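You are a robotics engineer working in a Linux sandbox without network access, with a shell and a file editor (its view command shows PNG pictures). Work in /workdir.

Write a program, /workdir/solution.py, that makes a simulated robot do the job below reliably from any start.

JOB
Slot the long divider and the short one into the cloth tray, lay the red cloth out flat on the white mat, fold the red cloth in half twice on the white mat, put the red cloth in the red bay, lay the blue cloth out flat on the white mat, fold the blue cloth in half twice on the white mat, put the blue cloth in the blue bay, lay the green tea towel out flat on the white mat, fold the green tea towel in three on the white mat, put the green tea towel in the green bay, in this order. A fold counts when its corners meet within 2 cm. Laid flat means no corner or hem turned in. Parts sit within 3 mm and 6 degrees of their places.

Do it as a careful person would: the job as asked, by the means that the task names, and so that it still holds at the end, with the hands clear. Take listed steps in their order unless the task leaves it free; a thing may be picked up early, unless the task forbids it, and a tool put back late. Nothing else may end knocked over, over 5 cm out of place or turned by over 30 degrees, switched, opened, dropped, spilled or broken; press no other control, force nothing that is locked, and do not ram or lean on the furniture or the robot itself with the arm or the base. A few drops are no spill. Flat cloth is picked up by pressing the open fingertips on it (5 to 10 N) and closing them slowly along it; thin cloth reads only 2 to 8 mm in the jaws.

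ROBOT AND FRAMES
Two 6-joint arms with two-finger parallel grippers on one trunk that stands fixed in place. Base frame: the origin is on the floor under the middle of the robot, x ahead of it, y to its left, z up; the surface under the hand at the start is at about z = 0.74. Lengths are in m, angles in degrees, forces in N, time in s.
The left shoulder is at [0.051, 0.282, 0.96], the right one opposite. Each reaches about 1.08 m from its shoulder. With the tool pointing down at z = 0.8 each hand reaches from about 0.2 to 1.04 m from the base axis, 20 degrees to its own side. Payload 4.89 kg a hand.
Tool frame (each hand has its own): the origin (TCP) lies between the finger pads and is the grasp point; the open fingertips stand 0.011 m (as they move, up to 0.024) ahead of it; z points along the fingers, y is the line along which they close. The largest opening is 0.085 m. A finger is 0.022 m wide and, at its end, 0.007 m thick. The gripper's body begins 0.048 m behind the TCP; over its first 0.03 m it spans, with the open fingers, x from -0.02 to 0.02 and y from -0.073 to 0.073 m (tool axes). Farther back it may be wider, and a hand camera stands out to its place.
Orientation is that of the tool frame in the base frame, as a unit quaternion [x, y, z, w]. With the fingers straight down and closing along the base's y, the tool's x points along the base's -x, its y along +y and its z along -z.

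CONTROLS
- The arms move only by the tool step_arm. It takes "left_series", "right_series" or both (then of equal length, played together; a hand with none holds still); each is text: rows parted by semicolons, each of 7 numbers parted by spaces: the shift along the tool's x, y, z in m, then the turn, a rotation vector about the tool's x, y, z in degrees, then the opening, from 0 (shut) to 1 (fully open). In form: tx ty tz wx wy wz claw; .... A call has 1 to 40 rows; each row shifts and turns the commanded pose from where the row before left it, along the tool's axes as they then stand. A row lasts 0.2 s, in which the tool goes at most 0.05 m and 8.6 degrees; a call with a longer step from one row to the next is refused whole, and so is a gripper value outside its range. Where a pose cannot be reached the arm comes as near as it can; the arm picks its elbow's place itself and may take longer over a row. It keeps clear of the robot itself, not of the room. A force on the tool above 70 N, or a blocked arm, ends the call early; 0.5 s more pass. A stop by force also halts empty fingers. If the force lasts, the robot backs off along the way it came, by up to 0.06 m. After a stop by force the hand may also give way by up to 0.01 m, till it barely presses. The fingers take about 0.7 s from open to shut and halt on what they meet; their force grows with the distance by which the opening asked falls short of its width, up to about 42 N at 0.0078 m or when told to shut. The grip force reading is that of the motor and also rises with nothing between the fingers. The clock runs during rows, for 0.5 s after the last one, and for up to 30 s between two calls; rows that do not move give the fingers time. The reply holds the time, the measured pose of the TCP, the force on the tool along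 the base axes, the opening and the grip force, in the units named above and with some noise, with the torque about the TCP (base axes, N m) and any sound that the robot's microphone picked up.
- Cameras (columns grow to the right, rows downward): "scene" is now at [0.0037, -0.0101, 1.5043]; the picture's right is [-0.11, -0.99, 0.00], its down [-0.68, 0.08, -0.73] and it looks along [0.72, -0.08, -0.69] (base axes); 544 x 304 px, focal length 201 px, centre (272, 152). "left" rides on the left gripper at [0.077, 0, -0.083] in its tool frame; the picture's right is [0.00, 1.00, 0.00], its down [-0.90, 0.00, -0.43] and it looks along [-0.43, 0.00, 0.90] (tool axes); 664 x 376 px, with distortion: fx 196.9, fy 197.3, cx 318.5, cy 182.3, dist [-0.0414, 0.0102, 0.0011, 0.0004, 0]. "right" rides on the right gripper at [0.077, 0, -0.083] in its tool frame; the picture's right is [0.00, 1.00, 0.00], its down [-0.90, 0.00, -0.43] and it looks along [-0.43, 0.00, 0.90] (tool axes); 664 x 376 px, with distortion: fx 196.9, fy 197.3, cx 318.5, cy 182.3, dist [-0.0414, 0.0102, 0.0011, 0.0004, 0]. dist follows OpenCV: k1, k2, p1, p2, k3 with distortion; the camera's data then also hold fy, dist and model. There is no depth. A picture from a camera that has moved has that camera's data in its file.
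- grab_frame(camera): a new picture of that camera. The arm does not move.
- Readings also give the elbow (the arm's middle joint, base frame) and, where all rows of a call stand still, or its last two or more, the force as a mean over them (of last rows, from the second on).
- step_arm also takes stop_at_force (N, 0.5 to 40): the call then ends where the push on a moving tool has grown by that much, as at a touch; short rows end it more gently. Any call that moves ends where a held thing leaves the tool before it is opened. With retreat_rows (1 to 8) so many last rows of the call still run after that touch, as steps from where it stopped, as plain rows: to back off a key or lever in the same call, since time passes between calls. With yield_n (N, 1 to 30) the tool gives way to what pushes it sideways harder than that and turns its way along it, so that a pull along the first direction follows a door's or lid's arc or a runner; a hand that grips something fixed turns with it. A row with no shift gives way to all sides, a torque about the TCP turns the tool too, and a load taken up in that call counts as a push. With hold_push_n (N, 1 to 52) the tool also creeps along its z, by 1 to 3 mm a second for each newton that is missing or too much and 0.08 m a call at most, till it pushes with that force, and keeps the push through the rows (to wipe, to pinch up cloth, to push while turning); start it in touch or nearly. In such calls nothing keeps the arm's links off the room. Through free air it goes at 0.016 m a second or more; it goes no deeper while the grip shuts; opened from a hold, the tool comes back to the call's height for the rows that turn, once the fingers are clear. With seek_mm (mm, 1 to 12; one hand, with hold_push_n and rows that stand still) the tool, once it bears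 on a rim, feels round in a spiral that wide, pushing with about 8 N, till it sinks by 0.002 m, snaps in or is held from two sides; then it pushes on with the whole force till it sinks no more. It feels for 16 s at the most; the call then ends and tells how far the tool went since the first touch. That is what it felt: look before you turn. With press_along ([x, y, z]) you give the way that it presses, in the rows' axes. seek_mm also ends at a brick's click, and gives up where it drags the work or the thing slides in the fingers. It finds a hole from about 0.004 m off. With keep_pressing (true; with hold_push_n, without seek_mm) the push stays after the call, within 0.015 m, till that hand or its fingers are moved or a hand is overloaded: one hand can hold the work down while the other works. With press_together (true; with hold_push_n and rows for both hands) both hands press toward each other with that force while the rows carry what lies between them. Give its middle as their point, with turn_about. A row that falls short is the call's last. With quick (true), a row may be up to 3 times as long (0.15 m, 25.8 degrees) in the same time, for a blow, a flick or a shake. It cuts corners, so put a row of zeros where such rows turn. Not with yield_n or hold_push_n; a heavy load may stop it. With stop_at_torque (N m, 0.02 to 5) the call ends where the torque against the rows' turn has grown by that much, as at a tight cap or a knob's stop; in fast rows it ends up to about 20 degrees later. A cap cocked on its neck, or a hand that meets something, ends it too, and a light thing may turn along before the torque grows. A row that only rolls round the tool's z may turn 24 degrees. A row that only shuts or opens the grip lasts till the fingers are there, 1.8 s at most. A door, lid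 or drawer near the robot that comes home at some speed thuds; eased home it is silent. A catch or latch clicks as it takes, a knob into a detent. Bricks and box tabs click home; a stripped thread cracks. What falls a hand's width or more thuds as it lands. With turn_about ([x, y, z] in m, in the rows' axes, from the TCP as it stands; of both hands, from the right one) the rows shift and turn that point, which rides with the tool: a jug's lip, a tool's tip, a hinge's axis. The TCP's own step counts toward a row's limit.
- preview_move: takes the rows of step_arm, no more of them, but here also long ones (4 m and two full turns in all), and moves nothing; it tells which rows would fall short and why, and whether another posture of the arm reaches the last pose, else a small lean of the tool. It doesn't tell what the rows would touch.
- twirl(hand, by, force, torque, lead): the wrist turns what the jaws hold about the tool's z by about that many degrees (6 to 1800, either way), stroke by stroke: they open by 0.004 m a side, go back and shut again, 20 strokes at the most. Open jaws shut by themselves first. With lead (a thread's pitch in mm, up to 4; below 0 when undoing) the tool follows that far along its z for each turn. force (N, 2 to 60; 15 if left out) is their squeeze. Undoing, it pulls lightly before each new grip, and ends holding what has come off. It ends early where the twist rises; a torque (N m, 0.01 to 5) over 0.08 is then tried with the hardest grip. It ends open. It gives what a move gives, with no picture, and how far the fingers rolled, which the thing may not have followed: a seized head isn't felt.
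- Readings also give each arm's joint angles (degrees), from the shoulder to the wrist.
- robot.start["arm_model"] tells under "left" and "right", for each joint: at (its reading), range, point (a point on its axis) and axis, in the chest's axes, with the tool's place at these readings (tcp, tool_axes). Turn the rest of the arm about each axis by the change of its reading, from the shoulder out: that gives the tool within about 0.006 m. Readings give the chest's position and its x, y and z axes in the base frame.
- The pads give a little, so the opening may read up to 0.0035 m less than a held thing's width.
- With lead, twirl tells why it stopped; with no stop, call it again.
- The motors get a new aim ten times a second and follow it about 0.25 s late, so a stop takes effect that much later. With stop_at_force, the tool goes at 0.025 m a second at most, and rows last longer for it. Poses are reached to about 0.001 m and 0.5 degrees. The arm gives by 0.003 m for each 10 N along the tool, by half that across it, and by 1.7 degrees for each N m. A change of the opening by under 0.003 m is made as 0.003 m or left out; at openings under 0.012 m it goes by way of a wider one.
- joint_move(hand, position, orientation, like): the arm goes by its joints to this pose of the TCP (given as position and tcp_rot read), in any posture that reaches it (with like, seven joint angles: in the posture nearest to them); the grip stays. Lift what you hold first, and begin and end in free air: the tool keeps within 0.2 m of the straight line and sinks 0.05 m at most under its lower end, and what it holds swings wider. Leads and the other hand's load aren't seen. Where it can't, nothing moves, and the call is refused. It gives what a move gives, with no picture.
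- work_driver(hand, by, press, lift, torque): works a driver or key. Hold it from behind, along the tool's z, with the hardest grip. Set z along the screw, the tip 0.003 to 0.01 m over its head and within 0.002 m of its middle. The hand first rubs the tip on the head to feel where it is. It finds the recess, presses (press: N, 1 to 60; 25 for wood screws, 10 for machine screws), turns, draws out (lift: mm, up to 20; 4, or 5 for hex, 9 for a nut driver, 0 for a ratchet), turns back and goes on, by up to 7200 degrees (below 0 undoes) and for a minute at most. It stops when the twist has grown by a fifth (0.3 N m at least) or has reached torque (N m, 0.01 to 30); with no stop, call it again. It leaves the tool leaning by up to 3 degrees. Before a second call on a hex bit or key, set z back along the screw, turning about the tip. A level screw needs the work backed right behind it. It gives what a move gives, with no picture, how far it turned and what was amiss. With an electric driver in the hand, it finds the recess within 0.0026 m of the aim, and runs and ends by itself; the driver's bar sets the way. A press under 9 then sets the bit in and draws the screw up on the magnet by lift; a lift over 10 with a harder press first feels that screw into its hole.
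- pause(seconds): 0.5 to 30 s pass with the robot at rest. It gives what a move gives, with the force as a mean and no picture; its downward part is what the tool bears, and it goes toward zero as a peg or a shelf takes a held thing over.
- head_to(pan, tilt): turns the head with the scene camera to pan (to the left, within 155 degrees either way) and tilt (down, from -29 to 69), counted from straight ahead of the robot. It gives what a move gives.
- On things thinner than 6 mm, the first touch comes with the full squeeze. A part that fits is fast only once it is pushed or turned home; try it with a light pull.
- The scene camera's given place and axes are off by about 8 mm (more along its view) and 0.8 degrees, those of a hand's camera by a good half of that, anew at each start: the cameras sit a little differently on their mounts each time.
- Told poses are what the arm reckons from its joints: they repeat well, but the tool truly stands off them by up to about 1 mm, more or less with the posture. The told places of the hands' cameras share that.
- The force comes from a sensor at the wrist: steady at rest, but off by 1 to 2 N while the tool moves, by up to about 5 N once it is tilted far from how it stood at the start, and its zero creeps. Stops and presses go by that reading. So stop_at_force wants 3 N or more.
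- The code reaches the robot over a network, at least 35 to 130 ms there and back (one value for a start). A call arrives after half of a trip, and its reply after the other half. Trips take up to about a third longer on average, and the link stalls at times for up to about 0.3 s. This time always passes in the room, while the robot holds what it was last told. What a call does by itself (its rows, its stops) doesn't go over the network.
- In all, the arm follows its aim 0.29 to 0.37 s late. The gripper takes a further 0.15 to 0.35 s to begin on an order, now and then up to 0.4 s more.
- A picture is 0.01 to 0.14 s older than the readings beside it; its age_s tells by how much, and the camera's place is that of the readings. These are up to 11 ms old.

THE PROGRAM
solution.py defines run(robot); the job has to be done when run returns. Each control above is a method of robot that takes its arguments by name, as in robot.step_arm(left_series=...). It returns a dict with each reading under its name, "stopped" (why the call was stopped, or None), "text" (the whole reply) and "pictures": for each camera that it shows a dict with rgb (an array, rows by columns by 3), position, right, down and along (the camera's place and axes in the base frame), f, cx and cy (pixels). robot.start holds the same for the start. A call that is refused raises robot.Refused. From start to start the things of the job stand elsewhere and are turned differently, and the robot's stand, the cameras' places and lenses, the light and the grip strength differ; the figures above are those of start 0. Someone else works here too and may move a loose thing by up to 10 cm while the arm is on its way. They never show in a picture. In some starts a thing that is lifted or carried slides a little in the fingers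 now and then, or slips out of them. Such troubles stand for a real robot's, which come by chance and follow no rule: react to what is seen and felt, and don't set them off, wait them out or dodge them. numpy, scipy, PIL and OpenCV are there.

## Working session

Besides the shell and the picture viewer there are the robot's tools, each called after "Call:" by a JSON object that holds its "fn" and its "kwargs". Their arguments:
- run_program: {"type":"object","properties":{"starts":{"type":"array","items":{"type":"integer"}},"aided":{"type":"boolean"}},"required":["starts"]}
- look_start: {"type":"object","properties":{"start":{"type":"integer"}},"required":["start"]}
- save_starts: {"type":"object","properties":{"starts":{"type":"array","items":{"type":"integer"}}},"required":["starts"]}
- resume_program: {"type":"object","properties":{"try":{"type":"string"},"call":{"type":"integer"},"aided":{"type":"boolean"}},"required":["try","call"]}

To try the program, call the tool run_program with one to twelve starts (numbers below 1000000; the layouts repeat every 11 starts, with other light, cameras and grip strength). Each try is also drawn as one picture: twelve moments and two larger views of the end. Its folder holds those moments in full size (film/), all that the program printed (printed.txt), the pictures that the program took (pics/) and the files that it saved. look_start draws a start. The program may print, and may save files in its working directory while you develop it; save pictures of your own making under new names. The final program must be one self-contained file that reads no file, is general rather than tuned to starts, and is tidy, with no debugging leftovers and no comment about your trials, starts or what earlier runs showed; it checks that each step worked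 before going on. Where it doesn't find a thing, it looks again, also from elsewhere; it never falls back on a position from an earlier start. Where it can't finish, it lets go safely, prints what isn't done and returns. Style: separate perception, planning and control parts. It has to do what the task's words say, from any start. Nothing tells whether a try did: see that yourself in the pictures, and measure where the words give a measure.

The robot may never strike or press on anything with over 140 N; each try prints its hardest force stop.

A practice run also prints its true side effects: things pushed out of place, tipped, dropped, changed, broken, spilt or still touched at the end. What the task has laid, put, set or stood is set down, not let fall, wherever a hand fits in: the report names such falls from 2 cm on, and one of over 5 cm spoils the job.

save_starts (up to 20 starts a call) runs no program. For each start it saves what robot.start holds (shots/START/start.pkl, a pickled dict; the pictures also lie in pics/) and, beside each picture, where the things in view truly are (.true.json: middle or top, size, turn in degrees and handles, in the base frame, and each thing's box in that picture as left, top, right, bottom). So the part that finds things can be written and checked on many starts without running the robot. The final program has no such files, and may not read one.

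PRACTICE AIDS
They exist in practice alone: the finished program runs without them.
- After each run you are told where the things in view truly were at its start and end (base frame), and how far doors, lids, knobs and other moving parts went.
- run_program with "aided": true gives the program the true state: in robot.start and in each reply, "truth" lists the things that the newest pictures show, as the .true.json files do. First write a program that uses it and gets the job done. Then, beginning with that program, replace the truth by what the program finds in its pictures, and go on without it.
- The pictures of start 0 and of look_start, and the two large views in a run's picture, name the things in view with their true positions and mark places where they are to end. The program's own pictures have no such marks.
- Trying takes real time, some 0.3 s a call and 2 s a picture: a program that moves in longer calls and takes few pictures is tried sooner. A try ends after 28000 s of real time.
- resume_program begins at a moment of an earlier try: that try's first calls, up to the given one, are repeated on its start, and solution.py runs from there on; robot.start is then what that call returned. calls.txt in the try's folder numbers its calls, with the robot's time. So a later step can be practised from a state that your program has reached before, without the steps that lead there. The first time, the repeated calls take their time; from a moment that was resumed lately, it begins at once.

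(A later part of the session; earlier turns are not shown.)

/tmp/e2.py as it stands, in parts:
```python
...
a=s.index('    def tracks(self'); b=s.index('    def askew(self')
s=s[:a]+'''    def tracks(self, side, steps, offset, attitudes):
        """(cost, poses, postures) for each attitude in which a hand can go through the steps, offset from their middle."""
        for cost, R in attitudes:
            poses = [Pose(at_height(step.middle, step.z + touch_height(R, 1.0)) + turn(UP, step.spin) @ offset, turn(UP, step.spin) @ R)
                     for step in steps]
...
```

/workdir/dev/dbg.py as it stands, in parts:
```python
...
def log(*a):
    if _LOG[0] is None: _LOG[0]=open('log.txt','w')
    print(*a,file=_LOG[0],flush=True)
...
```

```bash
cd /workdir; cat dev/p4c_parts.py
```

```text
class Tray:
    """Keeps track of where the loose tray stands."""

    def __init__(self, mover, bench):
        self.mover = mover
        self.pose = Pose(at_height(bench.mat + turn(UP, bench.yaw)[:2, :2] @ [0.03, -0.37], TABLE_Z), turn(UP, bench.yaw))

    def bay(self, colour):
        return self.pose @ Pose(at_height(BAYS[colour], 0.0), np.eye(3))

    def nearest(self, xy):
        """The place within the tray's walls that is nearest to this one."""
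        return (self.pose @ np.clip(self.pose.inverse() @ at_height(xy, TABLE_Z), -TRAY_HALF, TRAY_HALF))[:2]

    def look(self, colours, bearings=(-35, 40)):
        """Updates the pose from the labels of these colours; returns the pictures."""
        pictures = []
        for yaw, distance in [(yaw, 0.24) for yaw in bearings] + [(0, 0.36), (70, 0.3), (-70, 0.3)]:
            pictures += self.mover.look_at("right", self.pose.p, [yaw, yaw - 15, yaw + 15], distance=distance, steepness=72)
            pose = len(pictures) >= len(bearings) and find_tray(pictures, self.pose, colours)
            if pose:
                self.pose = pose
                return pictures
        raise Setback("the tray was not found")


class DividerHandler:
    """Finds the dividers, picks them up, passes them to the right hand and slots them into the tray."""

    def __init__(self, hands, mover, bench, tray):
        self.hands, self.mover, self.bench, self.tray = hands, mover, bench, tray
        self.reach = mover.reach
        self.planner = DividerPlanner(self.reach, bench)
        self.grip = None            # how the divider in work is held
        self.last_seen = {}         # where each divider was when a hand last had it
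        self.pictures = []          # the newest close pictures of a divider that is in no hand
        self.draws = 0              # how often a lying divider has been drawn aside; -1 after a grip on it has failed

    def note(self, tag, *things):
        pass

    def look_at_face(self, side, pose, askew=0.0, **how):
        facing = wrap(bearing(pose.R[:, 0]) + 90, 180)
        return self.mover.look_at(side, pose.p, [facing + askew + k for k in (0, 15, -15, 30, -30, 50, -50)], **how)

    def search(self, divider, middle, lying):
        """The pose of a divider near a place, seen first from afar and then from close by, or None."""
        side = SIDES[bool(lying and middle[1] < self.bench.mat[1] + 0.05)]
        self.mover.rest(other_side(side))
        pictures = [p for yaw in (-25, 20) for p in self.mover.look_at(side, middle, [yaw, yaw - 20, yaw + 20], distance=0.4,
                                                                       steepness=65 if lying else 50)]
        tried = []
        for rough, _ in pictures and find_divider(pictures, divider, middle, 0.25, lying):
            if all(length((rough.p - place)[:2]) > 0.05 for place in tried):
                tried.append(rough.p)
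                close = self.look_at_face(side, rough, 20, steepness=42) + self.look_at_face(side, rough, -20, steepness=80 if lying else 66)
                for pose, sure in close and find_divider(close, divider, rough.p, 0.12, lying):
                    if sure and 0.58 < pose.p[0] < 1.2 and abs(pose.p[1] - self.bench.mat[1]) < 0.52:
                        self.pictures = close
                        return ribs_down(close, divider, pose) if lying else pose
        return None

    def locate(self, divider):
        """The pose of a divider that is in no hand."""
        places = [(self.bench.mat + shift, False) for shift in ([0.27, 0.25], [0.24, 0.33], [0.3, 0.1], [0.05, 0.0])]
        if divider.name in self.last_seen:
            near = self.last_seen[divider.name][:2]
            if length(near - self.tray.pose.p[:2]) < TRAY_HALF and self.seated(divider):
                return self.tray.pose @ divider.seat
            places = [(near + shift, lying) for shift in ([0, 0], [0.04, 0.08]) for lying in (False, True)] + places[:1]
        for middle, lying in places:
            pose = self.search(divider, at_height(middle, TABLE_Z), lying)
            if pose:
                return pose
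        raise Setback(f"the {divider.name} was not found")

    def has_hold(self, grip):
        low, high = (0.04, 0.055) if grip.on_edges else (0.0008, 0.006)
        return low < self.hands.opening(grip.side) < high

    def held_pose(self):
        return self.hands.pose(self.grip.side) @ self.grip.tool.inverse()

    def check_hold(self, divider):
        self.last_seen[divider.name] = self.held_pose().p
        if not self.has_hold(self.grip):
            raise Setback(f"the {self.grip.side} hand does not hold the {divider.name}")

    def close_on(self, divider, grip, seen, held):
        """Brings the open fingers over the top edge of a divider that is seen at one pose and shuts them for holding it at another."""
        hands, side, tool = self.hands, grip.side, held @ grip.tool
        claw = side + "_claw"
        self.mover.go({side: tool.backed(0.07)}, settle=True, **{claw: 1.0})
        if not top_edge_shows(hands.look(side), divider, seen):
            raise Setback(f"the {divider.name} is no longer where it was")
        hands.move({claw: 0.36}, {side: tool.backed(0.034)}, dict(rows=2))
        if hands.move({side: tool.backed(-0.002)}, stop_at_force=5):
            hands.move({side: tool.backed(0.07)})
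            raise Setback(f"the fingers met something on their way to the {divider.name}")
        hands.move({side: tool, claw: 0.15, "rows": 5}, dict(rows=3))
        self.note("half shut", divider, held)
        hands.move({claw: 0.0})
        self.note("shut", divider, held)

    def carry(self, divider, tools, speed=0.14):
        stopped = self.hands.move(*[{self.grip.side: tool, "speed": speed} for tool in tools], dict(rows=2))
        self.check_hold(divider)
        if stopped:
            raise Setback(f"carrying the {divider.name} was cut short: {stopped}")

    def measure(self, divider):
        """Corrects the grip by what the other hand's camera sees."""
        grip, pose, pictures = self.grip, self.held_pose(), []
        spread = [0.01, 0.005, 0, 5, 0, 6] if grip.on_edges else [0.01, 0, 0.01, 0, 6, 0]
        for askew in (0, 25, -25, 50, -50):
            pictures += self.look_at_face(other_side(grip.side), pose, askew, distance=0.2, steepness=75 if grip.on_edges else 45)
            self.check_hold(divider)
            seen, agree = fit_pose(pictures[-2:], [divider.panel], pose, spread, (0.03, 0.012, 0.006, 0.003, 0.002))
            self.note("measured", divider, seen, agree)
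            if np.fmax(agree[1], agree[3]) > 0.6 and agree[2] > 0.6 and len(pictures) > grip.on_edges:
                self.grip = Grip(grip.side, seen.inverse() @ self.hands.pose(grip.side))
                return
        raise Setback(f"the {divider.name} is not to be seen in the hand")

    def pick_standing(self, divider, pose):
        in_stand = pose.p[2] > TABLE_Z + (PLATE_HEIGHT + STAND_FLOOR) / 2 and length(pose.p - self.tray.pose.p) > TRAY_HALF
        grip, poses = self.planner.pick(divider, pose, in_stand)
        self.mover.rest(other_side(grip.side))
        self.close_on(divider, grip, pose, poses[0])
        self.grip = grip
        self.check_hold(divider)
        self.carry(divider, [pose @ grip.tool for pose in poses[1:3]], speed=0.04)
        self.carry(divider, [poses[3] @ grip.tool])

    def draw_free(self, divider, pose, is_bare):
        side, tool, shift = self.planner.draw_free(divider, pose, self.tray.pose, is_bare)
        push = self.mover.touch({side: tool}, 0.0, slack=0.006)[side]
        self.hands.nudge({side: [((push - 5) / ARM_STIFFNESS * UP, 0.0)] + [(shift / 12, 0.0)] * 12 + [(0.04 * UP, 0.0)]})
        self.draws = max(self.draws, 0) + 1

    def pick_lying(self, divider, pose):
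        """Takes a lying divider by its edges; where the fingers cannot get round it, only draws it to a freer place."""
        def is_bare(places):
            return self.draws > 2 or shows_bare(self.pictures, places, divider, pose)

        self.last_seen[divider.name] = pose.p
        plan = self.draws >= 0 and self.planner.pick_lying(divider, pose, self.tray.pose, is_bare)
        if not plan:
            return self.draw_free(divider, pose, is_bare)
        (side, tool), hands, self.draws = plan, self.hands, -1
        push = self.mover.touch({side: tool}, EDGE_CLAW)[side]
        claws = np.linspace(EDGE_CLAW, PLATE_HEIGHT / MAX_OPENING, 5)
        shifts = push / ARM_STIFFNESS / 4 * UP - np.diff(finger_reach(claws))[:, None] * tool.R[:, 2]
        hands.nudge({side: list(zip(shifts, claws[1:])) + [(0 * UP, 0.43)] * 4})
        self.grip = Grip(side, pose.inverse() @ hands.pose(side))
        self.note("edges", divider, pose)
        self.check_hold(divider)
        self.draws = 0
        self.carry(divider, [pose @ self.grip.tool for pose in self.planner.lifted(self.grip, pose)], speed=0.06)

    def hand_over(self, divider):
        """Passes the divider to the other hand."""
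        giver = self.grip.side
        self.mover.rest(other_side(giver))
        for _ in range(3):
            plan = self.planner.handover(divider, self.grip, self.held_pose())
            if plan is None:
                raise Setback(f"the {divider.name} cannot be passed on")
            way, take = plan
            self.carry(divider, way)
            expected = self.held_pose()
            self.measure(divider)
            if length(expected.p - self.held_pose().p) < 0.012:
                break
        self.close_on(divider, take, self.held_pose(), self.held_pose())
        if not self.has_hold(take):
            raise Setback(f"the {take.side} hand missed the {divider.name}")
        self.hands.move({giver + "_claw": self.hands.opening(giver) / MAX_OPENING + 0.35}, {giver: self.hands.pose(giver).backed(0.07)})
        self.grip = take

    def feel_down(self, divider, aim):
        """Lowers the divider past the rim step by step; returns None if it is in, else the end (1 or -1; 0 for both) that met something."""
        hands, side = self.hands, self.grip.side
        for height in (0.037, 0.036):
            self.carry(divider, [aim.raised(height) @ self.grip.tool], speed=0.05)
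        self.note("over", divider, self.held_pose())
        force, torque = hands.force(side), hands.torque(side)
        for height in (0.031, 0.029, 0.027, 0.024, 0.02):
            hands.nudge({side: [((aim.p[2] + height - self.held_pose().p[2]) * UP, 0.0)] + [(0 * UP, 0.0)] * 3})
            push, twist = (hands.force(side) - force)[2], (hands.torque(side) - torque) @ aim.R[:, 1]
            self.note("step", divider, self.held_pose(), height, push, twist)
            if push > 5 or abs(twist) > 0.14:
                return -np.sign(twist) * (abs(twist) > 0.03 * push)
        return None

    def insert(self, divider):
        """Brings the divider over its slots, lowers it into them, trying beside its aim where it meets the rim, and lets go."""
        hands, side = self.hands, self.grip.side
        self.mover.rest(other_side(side))
        for _ in range(3):
            way, seat = self.planner.to_seat(divider, self.grip, self.held_pose(), self.tray.pose)
            self.carry(divider, way)
            pictures = [hands.look(side)]
            if tray_is_at(pictures[0], self.tray.pose):
                break
            self.note("tray moved", divider, self.held_pose())
            self.carry(divider, [hands.pose(side).shifted([-0.04, 0.05, 0.04])])
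            self.tray.pose = find_tray(pictures + [hands.look(side)], self.tray.pose, list(BAYS)) or self.tray.pose
        along = 0.0
        for aside in (0.0, 0.0, 0.0, 0.0025, 0.0025, -0.0025, -0.0025):
            aim = seat.shifted(seat.R @ [along, aside, 0])
            end = self.feel_down(divider, aim)
            if end is None:
                break
            along -= 0.0015 * end
        else:
            raise Setback(f"the {divider.name} does not find its slots")
        hands.nudge({side: [(-0.002 * UP, 0.0)] * 14}, stop_at_force=10)
        self.check_hold(divider)
        self.note("down", divider, self.held_pose())
        if self.held_pose().p[2] - seat.p[2] > 0.004:
            raise Setback(f"the {divider.name} sticks in its slots")
        hands.move({side + "_claw": 0.3}, {side: hands.pose(side).raised(0.08)})
        self.grip = None

    def seated(self, divider):
        """Whether the divider is seen to stand at its seat."""
        facing = wrap(bearing((self.tray.pose @ divider.seat).R[:, 1]), 180)
        pictures = self.tray.look(list(BAYS), (-35, 40) if abs(facing) < 45 else (-70, 70))
        return stands_at(pictures, divider, self.tray.pose @ divider.seat)

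    def regroup(self):
        """After a setback, lifts the hands clear; a hand that still holds the divider keeps it."""
        hands = self.hands
        self.grip = self.grip if self.grip and self.has_hold(self.grip) else None
        for side in SIDES:
            pose, keeps = hands.pose(side), self.grip and self.grip.side == side
            if not keeps:
                hands.move({side + "_claw": max(hands.claw[side], hands.opening(side) / MAX_OPENING + 0.3)}, {side: pose.backed(0.05)})
            elif self.held_pose().p[2] < CARRY_Z - 0.01:
                hands.move({side: pose.raised(CARRY_Z - self.held_pose().p[2]), "speed": 0.06})

    def show(self, divider):
        """Brings the held divider upright over the mat, where the other hand's camera sees its face."""
        pose = self.held_pose()
        if length(pose.p - self.planner.meeting) > 0.13 or abs(pose.R[0, 1]) < 0.85:
            self.mover.rest(other_side(self.grip.side))
            self.carry(divider, self.planner.to_mat(self.grip, pose))

    def advance(self, divider):
        """Takes the next step with a divider; returns whether it is now in its slots."""
        if self.grip is None:
            pose = self.locate(divider)
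            self.note("located", divider, pose)
            (self.pick_standing if abs(pose.R[2, 2]) > 0.8 else self.pick_lying)(divider, pose)
        elif not self.grip.suits_slotting():
            self.hand_over(divider)
        else:
            self.show(divider)
            self.measure(divider)
            if self.grip.suits_slotting():
                self.insert(divider)
                return self.seated(divider)
        return False

    def put_down(self):
        """Sets a divider that is still held down on the mat."""
        if self.grip:
            hands, side = self.hands, self.grip.side
            self.mover.rest(other_side(side))
            hands.move(*[{side: tool, "speed": 0.14} for tool in self.planner.to_mat(self.grip, self.held_pose())])
            hands.move({side: hands.pose(side).raised(TABLE_Z - CARRY_Z)}, stop_at_force=4)
            hands.move({side + "_claw": 1.0}, {side: hands.pose(side).backed(0.08)})
            self.grip = None

    def slot(self, divider):
        """Slots one divider into the tray."""
        troubles = [f"the {divider.name} is not seen in its slots"]
        self.tray.look(list(BAYS), (0, 80, -80))
        for _ in range(30):
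            try:
                if self.advance(divider):
                    return
            except Setback as setback:
                troubles.append(str(setback))
                self.note("setback", divider, self.tray.pose, setback)
                self.regroup()
                if troubles.count(str(setback)) == 6:
                    break
        self.put_down()
        raise Setback(troubles[-1])
```

```bash
cd /workdir; ls runs | tail -8; d=$(ls -d runs/044*); grep -v "^\[" $d/log.txt | cut -c1-260; ls $d | head -50; cat dev/p2_cam.py
```

```text
041_start4
041_start5
041_start7
041_start8
041_start9
042_start0
043_start0
044_start0
  VIEW green 0.96 0.96 at [9, -2] box [342, 244] -89 true [229, 336, 236, 335] z [3, 16, 8, 16] top 16 T3
  PLAN slide ['left', 'right'] 89 [715, -42]
  VIEW green 0.94 0.92 at [-20, 41] box [340, 243] -1 true [226, 338, 236, 328] z [-13, 11, 8, 16] top 16 T21
  PLAN edge {'l': (10, -1), 'r': (24, 16)} end {'l': (array([0.759, 0.059, 0.777]), 30, 179), 'r': (array([ 0.764, -0.145,  0.778]), 38, 154)}
  HELD [('l', [1], [[20, 1, -18]]), ('r', [0], [[23, -5, -23]])]
  SCOOP 1 [1.7, 1.7] ok
  VIEW green 0.65 0.65 at [29, 38] box [248, 231] -89 true [242, 120, 235, 115] z [12, 3, 8, 15] top 15 T63
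  PLAN slide ['right'] -179 [681, -41]
  VIEW green 0.62 0.60 at [-74, 38] box [249, 227] -89 true [240, 119, 229, 119] z [11, 3, 4, -25] top 13 T95
  PLAN edge {'l': (10, 2), 'r': (24, 19)} end {'l': (array([0.765, 0.061, 0.777]), 30, -178), 'r': (array([ 0.769, -0.141,  0.778]), 38, 157)}
  HELD [('l', [3], [[-10, 0, -11]]), ('r', [2], [[47, 1, -23]])]
    LOST {'l': 0.3, 'r': 1.7}
  SCOOP 1 [0.7, 1.7] ok
  VIEW green 0.35 0.33 at [-24, 25] box [257, 120] -81 true [243, 88, 234, 114] z [25, 3, 6, 1] top 27 T144
  RES L3 green 38 sides [242, 88, 234, 111]  [16 12 z25] [16 4 z3] [17 -9 z6] [-5 33 z1] box [257, 120]
real 143.67548203468323
calls.txt
d0003.png
d0010.png
d0020.png
d0028.png
d0038.png
events.pkl
film
film.png
g0002_left.pkl
g0002_left.png
g0003_right.pkl
g0003_right.png
g0009_left.pkl
g0009_left.png
g0010_right.pkl
g0010_right.png
g0014_left.pkl
g0014_left.png
g0015_right.pkl
g0015_right.png
g0019_left.pkl
g0019_left.png
g0020_right.pkl
g0020_right.png
g0027_left.pkl
g0027_left.png
g0028_right.pkl
g0028_right.png
g0032_left.pkl
g0032_left.png
g0033_right.pkl
g0033_right.png
g0037_left.pkl
g0037_left.png
g0038_right.pkl
g0038_right.png
log.txt
pics
printed.txt
solution.py

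# ======================================================================================
# Perception
# ======================================================================================

def white_balanced(rgb):
    """The picture scaled so that the whitest of its bright surfaces reads 200 in each channel."""
    coarse = cv2.blur(rgb, (7, 7))[::3, ::3].reshape(-1, 3).astype(float)
    bright = coarse[coarse.min(axis=1) >= 0.78 * np.percentile(coarse.min(axis=1), 97)]
    coolness = bright[:, 2] / (bright[:, 0] + 1)
    plain = coolness <= 1.2 * np.percentile(coolness, 25)
    white = np.median(bright[plain & (coolness >= np.percentile(coolness[plain], 80))], axis=0)
    return (rgb * (200 / np.maximum(white, 20))).astype(np.float32)


class Picture:
    """A picture with its camera model; mount corrects the told place of the camera in its own axes."""

    def __init__(self, data, mount=None):
        self.rgb = white_balanced(np.asarray(data["rgb"]))
        axes = np.array([data["right"], data["down"], data["along"]], float).T
        self.told = Pose(np.array(data["position"], float), Rotation.from_matrix(axes).as_matrix())
        self.pose = self.told if mount is None else self.told @ mount
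        self.focal = np.array([data["f"], data.get("fy", data["f"])], float)
        self.centre = np.array([data["cx"], data["cy"]], float)
        self.dist = np.array(data.get("dist", [0.0] * 5), float)

    def _distort(self, q):
        k1, k2, p1, p2, k3 = self.dist
        x, y = q[..., 0], q[..., 1]
        r2 = np.minimum(x * x + y * y, 5.0)
        gain = 1 + r2 * (k1 + r2 * (k2 + r2 * k3))
        return np.stack([x * gain + 2 * p1 * x * y + p2 * (r2 + 2 * x * x),
                         y * gain + p1 * (r2 + 2 * y * y) + 2 * p2 * x * y], -1)

    def project(self, points, pose=None):
        pose = pose or self.pose
        local = (np.asarray(points, float) - pose.p) @ pose.R
        return self._distort(local[..., :2] / np.maximum(local[..., 2:], 1e-4)) * self.focal + self.centre

    def rays(self, pixels):
        seen = (np.asarray(pixels, float) - self.centre) / self.focal
        q = seen.copy()
        for _ in range(12):
            q += seen - self._distort(q)
        return unit(np.concatenate([q, np.ones_like(q[..., :1])], -1)) @ self.pose.R.T

    def on_plane(self, pixels, z):
        rays = self.rays(pixels)
        return self.pose.p + rays * ((z - self.pose.p[2]) / np.minimum(rays[..., 2:], -1e-3))

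    def sample(self, image, points, outside=0.0):
        """The values of an image of this picture's size where these points (rows by columns by 3) show."""
        px = self.project(points).astype(np.float32)
        return cv2.remap(image.astype(np.float32), px[..., 0], px[..., 1], cv2.INTER_LINEAR,
                         borderMode=cv2.BORDER_CONSTANT, borderValue=(outside,) * 4)


class Grid:
    """A square raster on a level plane; rows run along x and columns along y."""

    def __init__(self, centre, half, cell):
        self.cell = cell
        self.count = int(round(2 * half / cell))
        self.origin = np.asarray(centre[:2], float) - half

    def points(self, z):
        x, y = np.meshgrid(np.arange(self.count), np.arange(self.count), indexing="ij")
        return np.stack([self.origin[0] + x * self.cell, self.origin[1] + y * self.cell, np.full(x.shape, z)], -1)

    def to_world(self, pixels):
        return self.origin + np.asarray(pixels, float)[..., ::-1] * self.cell

    def to_pixels(self, xy):
        return ((np.asarray(xy, float)[..., :2] - self.origin) / self.cell)[..., ::-1]

    def pick(self, image, xy):
        px = np.clip(np.round(self.to_pixels(xy)).astype(int), 0, self.count - 1)
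        return image[px[..., 1], px[..., 0]]


def colour_score(rgb, colour):
    """How strongly each pixel of a white-balanced picture shows red, green or blue; above 1 it counts as that colour."""
    r, g, b = np.moveaxis(cv2.GaussianBlur(rgb, (0, 0), 0.7), -1, 0)
    if colour == "red":
        return (r - np.maximum(g, b) - 1.5 * np.maximum(g - b - 0.06 * r, 0)) / (8 + 0.24 * np.minimum(r, 95))
    if colour == "green":
        return (g - np.maximum(r, 0.5 * (r + b)) - 2 * np.maximum(b - g, 0)) / (4 + 0.14 * np.minimum(g, 70))
    return (b - 0.5 * (r + g) - 2 * np.maximum(g - b, 0)) / (6 + 0.15 * np.minimum(b, 90))
```

```bash
cd /workdir; python3 - <<'E'
import cv2,numpy as np
d='runs/044_start0/'
ims=[cv2.imread(d+f)[90:376,170:470] for f in ('g0014_left.png','g0015_right.png','g0032_left.png','g0033_right.png')]
cv2.imwrite('v/a.png',cv2.resize(np.hstack(ims),None,fx=1.4,fy=1.4,interpolation=cv2.INTER_CUBIC))
E
```

```text
(no output)
```

View /workdir/v/a.png

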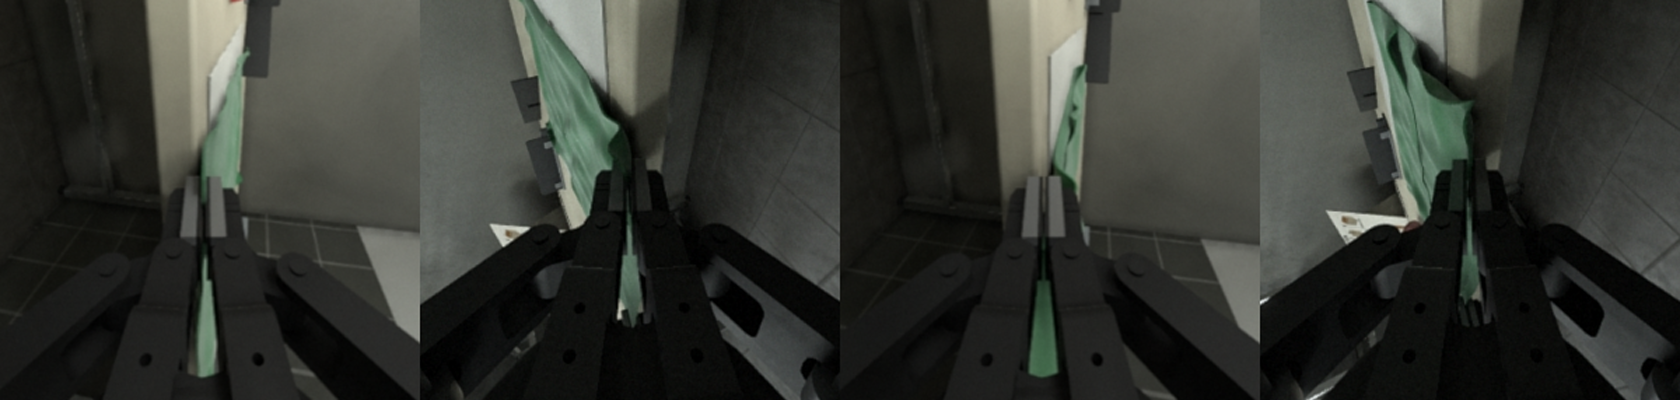

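```bash
cd /workdir; python3 - <<'E'
import glob,re,collections
H=collections.defaultdict(list)
for f in glob.glob('runs/03[89]_*/log.txt')+glob.glob('runs/04[01]_*/log.txt'):
    L=[l for l in open(f) if not l.startswith('[')]
    for i,l in enumerate(L):
        m=re.match(r'  SCOOP (\d) (\[.*\]) (\w+)',l)
        if m:
            lost='LOST' in L[i-1]
            for v in eval(m[2]): H[m[1]].append(v)
            if lost or m[3]!='ok': print(f[5:-8],l.strip(),L[i-1].strip() if lost else '')
for k in sorted(H): print(k,sorted(collections.Counter(H[k]).items()))
E
```

```text
040_start130 SCOOP 2 [2.5, 2.0] MISSED 
040_start130 SCOOP 2 [5.9, 2.0] MISSED 
040_start130 SCOOP 2 [0.0, 0.0] MISSED 
040_start119 SCOOP 1 [0.0, 1.9] MISSED 
040_start119 SCOOP 1 [0.0, 2.5] MISSED 
040_start119 SCOOP 1 [0.0, 1.5] MISSED 
040_start119 SCOOP 1 [1.2, 1.5] ok LOST {'l': 0.3, 'r': 1.5}
041_start20 SCOOP 1 [0.0, 2.2] MISSED 
041_start5 SCOOP 1 [2.4, 0.0] MISSED 
041_start5 SCOOP 1 [0.0, 0.0] MISSED 
1 [(0.0, 7), (0.8, 1), (1.2, 1), (1.4, 2), (1.5, 29), (1.6, 14), (1.7, 17), (1.9, 17), (2.0, 60), (2.1, 13), (2.2, 1), (2.3, 12), (2.4, 10), (2.5, 13), (2.8, 2), (3.2, 2), (5.2, 1), (6.3, 1), (6.5, 1), (6.8, 1), (7.2, 1), (7.6, 2), (7.9, 1), (8.1, 1), (8.5, 1), (8.7, 3), (8.8, 1), (10.1, 1)]
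2 [(0.0, 2), (2.0, 2), (2.3, 7), (2.4, 7), (2.5, 11), (2.7, 10), (2.8, 1), (2.9, 5), (3.1, 1), (3.5, 1), (5.9, 1), (8.0, 1), (8.1, 1)]
3 [(3.1, 1), (3.2, 3), (3.3, 4), (3.4, 1), (3.5, 1), (3.6, 1), (3.7, 1), (3.9, 1), (10.6, 1)]
4 [(3.6, 1), (3.9, 4), (4.0, 7), (4.2, 1), (4.3, 4), (4.4, 1), (4.7, 1), (5.2, 1), (7.2, 1), (9.9, 1)]
```

```bash
cd /workdir; cat dev/p3c_moves.py
```

```text
# --- Moves with cloth ----------------------------------------------------------------

COMB_CLAW = 0.14        # fingertips that were quite shut would pick the cloth up


def nearest_leg(points, place):
    """The index of the point that comes next for something at this place on the way through the points."""
    misses = [length(place - a) + length(b - place) - length(b - a) for a, b in zip(points, points[1:])]
    return int(np.argmin(misses)) + 1 if misses and min(misses) < 0.01 else 0


@dataclass
class Step:
    """Where the hands that hold a cloth are: their middle, the fingertips' height and how far they have turned."""
    middle: np.ndarray
    z: float
    spin: float = 0.0


@dataclass
class Course:
    """The steps up to where a cloth hangs and the steps down from there."""
    cost: float
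    rise: list
    fall: list


@dataclass
class Move:
    """A hold with the poses in which the hands pinch it and the course along which they take it."""
    hold: Hold
    rig: "Rig"
    course: Course
    cost: float


@dataclass
class Comb:
    """One hand holds a cloth down while the other one's shut fingertips sweep along the stroke, just above the table."""
    spots: dict
    sweeper: str
    stroke: np.ndarray


@dataclass
class Slide:
    """One or both hands press on a cloth with open fingers and take it through these poses, till its middle is at end."""
    path: list
    end: np.ndarray


class Rig:
    """The hands that hold a cloth, moved as one."""

    def __init__(self, reach, spots):
        self.reach, self.spots = reach, spots
        self.middle = np.mean([pose.p[:2] for pose in spots.values()], axis=0)
        self.span = 2 * length(next(iter(spots.values())).p[:2] - self.middle)

    def widened(self, span):
        return Rig(self.reach, {side: spot.shifted(at_height(unit(spot.p[:2] - self.middle) * (span - self.span) / 2, 0))
                                for side, spot in self.spots.items()})

    def attitude(self, side, step):
        return turn(UP, step.spin) @ self.spots[side].R

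    def poses(self, step):
        """The hands' poses, leant where they must be, or None if the arms cannot take them."""
        poses = {}
        for side, spot in self.spots.items():
            xy = step.middle + turn(UP, step.spin)[:2, :2] @ (spot.p[:2] - self.middle)
            pose = Pose(at_height(xy, step.z), self.attitude(side, step))
            for _ in range(2):
                pose = pose and self.reach.lean(side, Pose(at_height(xy, step.z + touch_height(pose.R)), pose.R), 0.008)
            if pose is None:
                return None
            poses[side] = pose
        return poses if len(poses) == 1 or self.reach.apart(poses) > 0.018 else None

    def path(self, steps):
        """The poses for a list of steps, or None if one cannot be taken or a wrist would overturn."""
        path, last = [], None
        for step in steps:
            poses = self.poses(step)
            if poses is None:
                return None
            rolls = np.array([self.reach.arms[s].posture(p).wrist_roll for s, p in poses.items()])
            if last is not None and abs(rolls - last).max() > 120:
                return None
            path.append(poses)
            last = rolls
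        return path


def carried(start, goal, z, spin):
    """Steps at one height from one place to another while turning."""
    count = max(2, int(abs(spin) / 20) + 1, int(length(goal - start) / 0.08) + 1)
    return [Step(start + (goal - start) * k / count, z, spin * k / count) for k in range(1, count + 1)]


class ClothPlanner:
    """Chooses how the hands pinch a hold and along which course they take it."""

    def __init__(self, reach, bench):
        self.reach, self.bench = reach, bench

    def place_for(self, cloth):
        """Where on the mat a cloth is best worked: drawn to the left where the left arm would else have far to go."""
        room = (self.bench.mat_size[1] - cloth.size[0]) / 2 - 0.008
        return self.bench.mat + np.clip(-0.15 - self.bench.mat[1], 0, room) * heading(self.bench.yaw + 90)[:2]

    def pinch_poses(self, side, place, hold):
        """(cost, pose, posture) for pinching up the ridge of a hold at one of its places, the best first."""
        found, z = [], self.bench.height_at(place)
        for skew, flip, pitch in itertools.product((0, 12, -12, 24, -24), (0, 180), (0, 10, -10, 20, -20, 30, -30, 40, -40)):
            R = tool_down(bearing(hold.ridge) + skew + flip, pitch)
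            pose = Pose(at_height(place, z + touch_height(R, hold.pinch.claw)), R)
            if self.reach.fits(side, pose) and self.reach.fits(side, pose.backed(0.05)):
                posture = self.reach.arms[side].posture(pose)
                found.append(((skew / 25) ** 2 + (pitch / 35) ** 2 + (posture.wrist_roll / 400) ** 2, pose, posture))
        return sorted(found, key=lambda option: option[0])

    def pinch_choices(self, hold, sides):
        """(cost, poses, wrist rolls) for the given hands at the places of a hold, the best first."""
        places = dict(zip(sides, hold.places))
        options = [self.pinch_poses(side, place, hold)[:36] for side, place in places.items()]
        choices = []
        for both in itertools.product(*options):
            if len(both) == 1 or gap_between(both[0][2], both[1][2]) > 0.025:
                choices.append((sum(o[0] for o in both), dict(zip(places, (o[1] for o in both))),
                                np.array([o[2].wrist_roll for o in both])))
        return sorted(choices, key=lambda choice: choice[0])

    def fit(self, hold, courses, tries=3, leeway=50.0):
        """The cheapest Move along one of these courses, or None; leaning a hand by leeway at the end costs 1."""
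        best = None
        for sides in itertools.permutations(SIDES, len(hold.places)):
            choices = self.pinch_choices(hold, sides)
            for course in sorted(courses, key=lambda course: course.cost):
                last = course.fall[-1]
                for pinch_cost, spots, _ in [c for c in choices if abs(c[2] + last.spin).max() < 175][:tries]:
                    if best and course.cost + pinch_cost >= best.cost:
                        break
                    rig = Rig(self.reach, spots)
                    path = rig.path(course.fall[::-1]) and rig.path(course.rise + course.fall)
                    if path:
                        leaning = max(p.angle_to(Pose(p.p, rig.attitude(s, last))) for s, p in path[-1].items())
                        total = course.cost + pinch_cost + (leaning / leeway) ** 2
                        if best is None or total < best.cost:
                            best = Move(hold, rig, course, total)
        return best

    def widest(self, move, span):
        """The rig of a move widened as far towards this span as its course allows."""
        rigs = (move.rig.widened(trial) for trial in np.arange(span, move.rig.span, -0.025))
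        return next((rig for rig in rigs if rig.path(move.course.rise[-1:] + move.course.fall)), move.rig)

    def laying(self, hold, body, centre, draws):
        """Courses that lift a cloth, turn it and draw it down round this centre; draws gives the cost of each bearing.

        Drawn away from the robot, it is pulled up over the table's edge, which strips open what is tucked under.
        """
        bench, z, hang, both = self.bench, self.bench.mat_z, hold.drop - 0.01, len(hold.places) == 2
        top = z + hang + 0.03
        over = np.array([np.clip(body[0], bench.edge_x + 0.08, bench.mat[0]), body[1]])
        over = (over + hold.middle) / 2 if over[0] < hold.middle[0] else over
        rise = [Step(hold.middle + (over - hold.middle) * k ** 2, z + (top - z) * k) for k in (0.15, 0.4, 0.7, 1.0)]
        for (draw, cost), aside in itertools.product(draws.items(), (0.0, 0.04)):
            spin, ahead = wrap(bench.yaw + draw - bearing(hold.outward)), heading(bench.yaw + draw)[:2]
            stripped = both and abs(draw) <= 30
            end = centre + [0, aside] + ahead * (hold.drop / 2 - 0.018)
            start = end - ahead * ((end[0] - bench.edge_x + 0.06) / ahead[0] if stripped else hang + 0.07 * both)
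            tray_side = min(start[1], end[1]) - 0.12 * abs(ahead[0])
            start, end = (place + [0, max(0.0, bench.mat[1] - 0.17 - tray_side)] for place in (start, end))
            down, run, knee = (0.07, 0.15, 0.08) if stripped else (-0.012, 0.03 + 0.07 * both, 0.028)
            fall = [Step(start, z + hang - down, spin)]
            fall += [Step(place, height, spin) for place, height in zip(np.linspace(start + ahead * run, end - 0.04 * ahead, 4),
                                                                        np.linspace(z + hang - knee, z + 0.022, 4))]
            if abs(spin) < 150 or not both:
                yield Course(cost + 10 * aside + (spin / 150) ** 2, rise,
                             carried(over, start, top, spin) + fall + [Step(end, z + 0.009, spin)])

    def pressing_poses(self, side, place, yaws, tilts):
        """(cost, pose, posture) for nearly shut fingertips on a place, the best first; yaws gives the cost of each bearing."""
        found = []
        for (yaw, cost), tilt in itertools.product(yaws.items(), tilts):
            R = tilted(yaw, tilt)
            pose = Pose(at_height(place, self.bench.height_at(place) + touch_height(R, COMB_CLAW)), R)
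            if self.reach.fits(side, pose) and self.reach.fits(side, pose.backed(0.05)):
                posture = self.reach.arms[side].posture(pose)
                found.append((cost + (length(tilt) / 25) ** 2 + (posture.wrist_roll / 300) ** 2, pose, posture))
        return sorted(found, key=lambda option: option[0])[:24]

    def combing(self, outline, flaw):
        """The Comb that sweeps outwards over a flaw, or None."""
        out, options = flaw.outward, []
        start = flaw.at - max(flaw.depth + 0.03, 0.07 * (flaw.kind == "hem")) * out
        stroke = at_height(np.maximum(flaw.at + (flaw.depth + 0.012) * out, [0, self.bench.mat[1] - 0.18]) - start, 0)
        across = {bearing(out) + flip + skew: (skew / 40) ** 2 for flip in (90, -90) for skew in (0, 20, -20, 45, -45)}
        for (pinner, sweeper), away in itertools.product(itertools.permutations(SIDES), (0.16, 0.13, 0.1)):
            if outline.covers(start - (away + 0.015) * out):
                far = {side: unit(start - self.reach.arms[side].base[:2]) for side in SIDES}
                pins = self.pressing_poses(pinner, start - away * out, dict.fromkeys(range(0, 360, 45), 0.0),
                                           [0 * out, 18 * out, 30 * out, 20 * far[pinner], 35 * far[pinner]])
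                sweeps = self.pressing_poses(sweeper, start, across, [0 * out, -15 * out, 15 * far[sweeper], 30 * far[sweeper]])
                options += [(0.4 * pin[0] + sweep[0], {pinner: pin[1], sweeper: sweep[1]}, sweeper) for sweep in sweeps
                            if self.reach.fits(sweeper, sweep[1].shifted(stroke))
                            for pin in pins if gap_between(pin[2], sweep[2]) > 0.025]
        for _, spots, sweeper in sorted(options, key=lambda option: option[0])[:200]:
            swept = [{**spots, sweeper: spots[sweeper].shifted(share * stroke)} for share in (0.5, 1.0)]
            if all(self.reach.apart(poses) > 0.025 for poses in swept + [{s: pose.backed(0.06) for s, pose in swept[1].items()}]):
                return Comb(spots, sweeper, stroke)
        return None

    def tracks(self, side, steps, offset, attitudes):
        """(cost, poses, postures) for each attitude in which a hand can go through the steps, offset from their middle."""
        for cost, R in attitudes:
            poses = [Pose(at_height(step.middle, step.z + touch_height(R, 1.0)) + turn(UP, step.spin) @ offset, turn(UP, step.spin) @ R)
                     for step in steps]
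            if all(self.reach.fits(side, pose) for pose in poses):
                postures = [self.reach.arms[side].posture(pose) for pose in poses]
                rolls = np.array([posture.wrist_roll for posture in postures])
                if abs(np.diff(rolls)).max() < 120:
                    yield cost + abs(rolls).max() / 600 + length((poses[0].p - self.reach.arms[side].base)[:2]), poses, postures

    def sliding(self, place, corners, steps, layers=1, along=None):
        """The Slide from a place through the steps, or None. The fingers open along the cloth or this bearing;
        a long cloth takes a hand on each half."""
        sizes, z = side_lengths(corners), self.bench.height_at(place) + LAYER * (layers - 1)
        steps = [Step(step.middle, z, step.spin) for step in [Step(place, z)] + steps]
        either = along is None and np.ptp(sizes) < 0.05
        along = long_bearing(corners) if along is None else along
        if sizes.max() < 0.29:
            attitudes = [(abs(skew) / 20, tool_down(along + yaw + skew))
                         for yaw in ((90, -90, 0, 180) if either else (90, -90)) for skew in (0, 15, -15)]
            options = [(cost, {side: poses}) for side in SIDES for cost, poses, _ in self.tracks(side, steps, 0 * UP, attitudes)]
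        else:
            attitudes = [((wrap(yaw, 180) / 100) ** 2 + (pitch / 35) ** 2, tool_down(along + yaw, pitch))
                         for yaw in range(0, 360, 30) for pitch in (0, 15, -15, 30, -30)]
            options = [(left[0] + right[0], {"left": left[1], "right": right[1]})
                       for offset in np.outer((0.1, -0.1), heading(along))
                       for left, right in itertools.product(self.tracks("left", steps, offset, attitudes),
                                                            self.tracks("right", steps, -offset, attitudes))
                       if all(gap_between(*both) > 0.025 for both in zip(left[2][::-1], right[2][::-1]))]
        if not options:
            return None
        _, tracks = min(options, key=lambda option: option[0])
        return Slide([dict(zip(tracks, poses)) for poses in zip(*tracks.values())], steps[-1].middle)

    def askew(self, corners, cloth):
        """The least turn that squares a cloth with the mat, its long side along the mat's."""
        return wrap(self.bench.yaw + 90 - long_bearing(corners), 90 if cloth.square else 180)

    def free_of_tray(self, corners, place):
        """The place, drawn to the left till a cloth can turn there."""
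        return np.maximum(place, [0, self.bench.mat[1] - 0.17 + length(corners[2] - corners[0]) / 2])

    def shifting(self, corners, centre, spin):
        """The Slide that takes a cloth to this centre while turning it, or None."""
        middle = corners.mean(axis=0)
        if abs(spin) < 25:
            return self.sliding(middle, corners, carried(middle, centre, 0.0, spin))
        free = self.free_of_tray(corners, centre)
        return self.sliding(middle, corners, carried(middle, free, 0.0, spin - np.clip(spin, -20, 20)) + [Step(centre, 0.0, spin)])

    def overhanging(self, corners, cloth, flaw):
        """The Slide that takes a flaw out over the table's edge and back, or None; only a square cloth bears turning."""
        bench, middle = self.bench, corners.mean(axis=0)
        facing = wrap(bench.yaw + 180 - bearing(flaw.outward))
        spin = np.sign(facing) * max(0.0, abs(facing) - 20 * (flaw.kind == "corner")) * cloth.square
        if abs(facing - spin) > 60:
            return None
        place, spun = middle - 0.025 * flaw.outward, turn(UP, spin)[:2, :2]
        inside = bench.mat + [0.02, 0] + spun @ (place - middle)
        tip = spun @ (flaw.at - flaw.depth * flaw.outward - place)
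        outside = np.array([max(bench.edge_x - 0.035 - tip[0], bench.edge_x + 0.055), inside[1]])
        last = spin + self.askew((corners - middle) @ spun.T, cloth)
        home = self.place_for(cloth) + turn(UP, last)[:2, :2] @ (place - middle)
        steps = carried(place, inside, 0.0, spin) + [Step(outside, 0.0, spin), Step(inside, 0.0, spin), Step(home, 0.0, last)]
        return self.sliding(place, corners, steps)

    def presenting(self, corners, shape, jut):
        """The Slide that brings the first side of a cloth out over the table's edge by jut, or None."""
        middle, half = corners.mean(axis=0), (corners[1] - corners[0]) / 2
        outward = corners[0] + half - middle
        least = wrap(self.bench.yaw + 180 - bearing(outward * length(outward) - left_of(half) * length(half)))
        back = 0.022 * shape.lopsided
        place, slides = middle - back * unit(outward), []
        goal = np.array([self.bench.edge_x - jut + length(outward) + back, middle[1]])
        if abs(least) > 45:
            goal = self.free_of_tray(corners, goal + [0, np.clip(-0.05 - middle[1], -0.04, 0.055) * (shape.layers == 2)])
        for spin in [least] + [least - 360 * np.sign(least)] * int(abs(least) > 135):
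            turned = np.array([max(goal[0] + 0.035, place[0] - 0.03), goal[1]])
            steps = carried(place, turned, 0.0, spin - np.clip(spin, -25, 25)) if abs(spin) > 25 else []
            slides.append(self.sliding(place, corners, steps + [Step(goal, 0.0, spin)], shape.layers + shape.lopsided,
                                       bearing(half) if shape.lopsided else None))
        return next(filter(None, slides), None)

    def parting(self, outline, other, park):
        """(Move, pin) for one hand to take another cloth off towards park while the other holds this one down, or None."""
        bench, grips, pins = self.bench, other.inner(0.02), outline.inner(0.018)
        gaps = np.array([length(place - outline.nearest(place)) for place in grips])
        place = grips[np.argmin(abs(gaps - 0.045) + 0.1 * np.linalg.norm(grips - outline.centre, axis=1))]
        away = unit(park - outline.nearest(place))
        goal = place + away * max(0.13, (park - place) @ away)
        hold = Hold("corner", (place,), -away, 0.1, CORNER_PINCH)
        course = Course(0.0, [Step(place + 0.06 * away, bench.mat_z + 0.06)],
                        carried(place + 0.06 * away, goal, bench.mat_z + 0.14, 0.0) + [Step(goal, bench.mat_z + 0.045)])
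        for apart, side in itertools.product((0.13, 0.16, 0.2), SIDES):
            pin = pins[np.argmin(abs(np.linalg.norm(pins - place, axis=1) - apart) + 0.3 * (pins - place) @ away)]
            holding = self.pressing_poses(other_side(side), pin, dict.fromkeys(range(0, 360, 45), 0.0), [0 * away, 20 * away])
            for (_, spot, posture), (_, pose, held) in itertools.product(self.pinch_poses(side, place, hold)[:20], holding):
                rig = Rig(self.reach, {side: spot})
                path = gap_between(posture, held) > 0.025 and rig.path(course.rise + course.fall)
                if path and all(self.reach.apart({**poses, other_side(side): pose}) > 0.02 for poses in path):
                    return Move(hold, rig, course, 0.0), {other_side(side): pose}
        return None

    def over_tray(self, outline, tray):
        """A pose of the right hand over that part of a cloth on the tray which lies farthest from walls and dividers, or None."""
        places = outline.inner(0.02)
        x, y, _ = (tray.inverse() @ np.c_[places, np.zeros(len(places))]).T
        free = np.minimum.reduce([abs(x), abs(np.maximum(abs(x), abs(y)) - TRAY_HALF), np.where(x < 0, abs(y), 1.0)])
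        place = at_height(places[np.argmax(free)], tray.p[2] + 0.1)
        poses = [Pose(place, tilted(yaw, tilt)) for tilt in ((0, 0), (0, -12), (12, -12), (12, -24)) for yaw in (0, 45, -45, 90, -90)]
        return next((pose for pose in poses if all(self.reach.fits("right", pose.raised(up)) for up in (0.0, -0.08))), None)
```

```bash
cd /workdir; python3 - <<'E'
import cv2,numpy as np
d='runs/044_start0/'
ims=[cv2.imread(d+f) for f in ('d0010.png','d0020.png','d0028.png','d0038.png')]
a=np.hstack(ims)
b=np.hstack([cv2.resize(cv2.imread(d+f)[20:260,120:520],(880,528),interpolation=cv2.INTER_CUBIC) for f in ('g0027_left.png','g0028_right.png')])
cv2.imwrite('v/a.png',np.vstack([a,b]))
E
```

```text
(no output)
```

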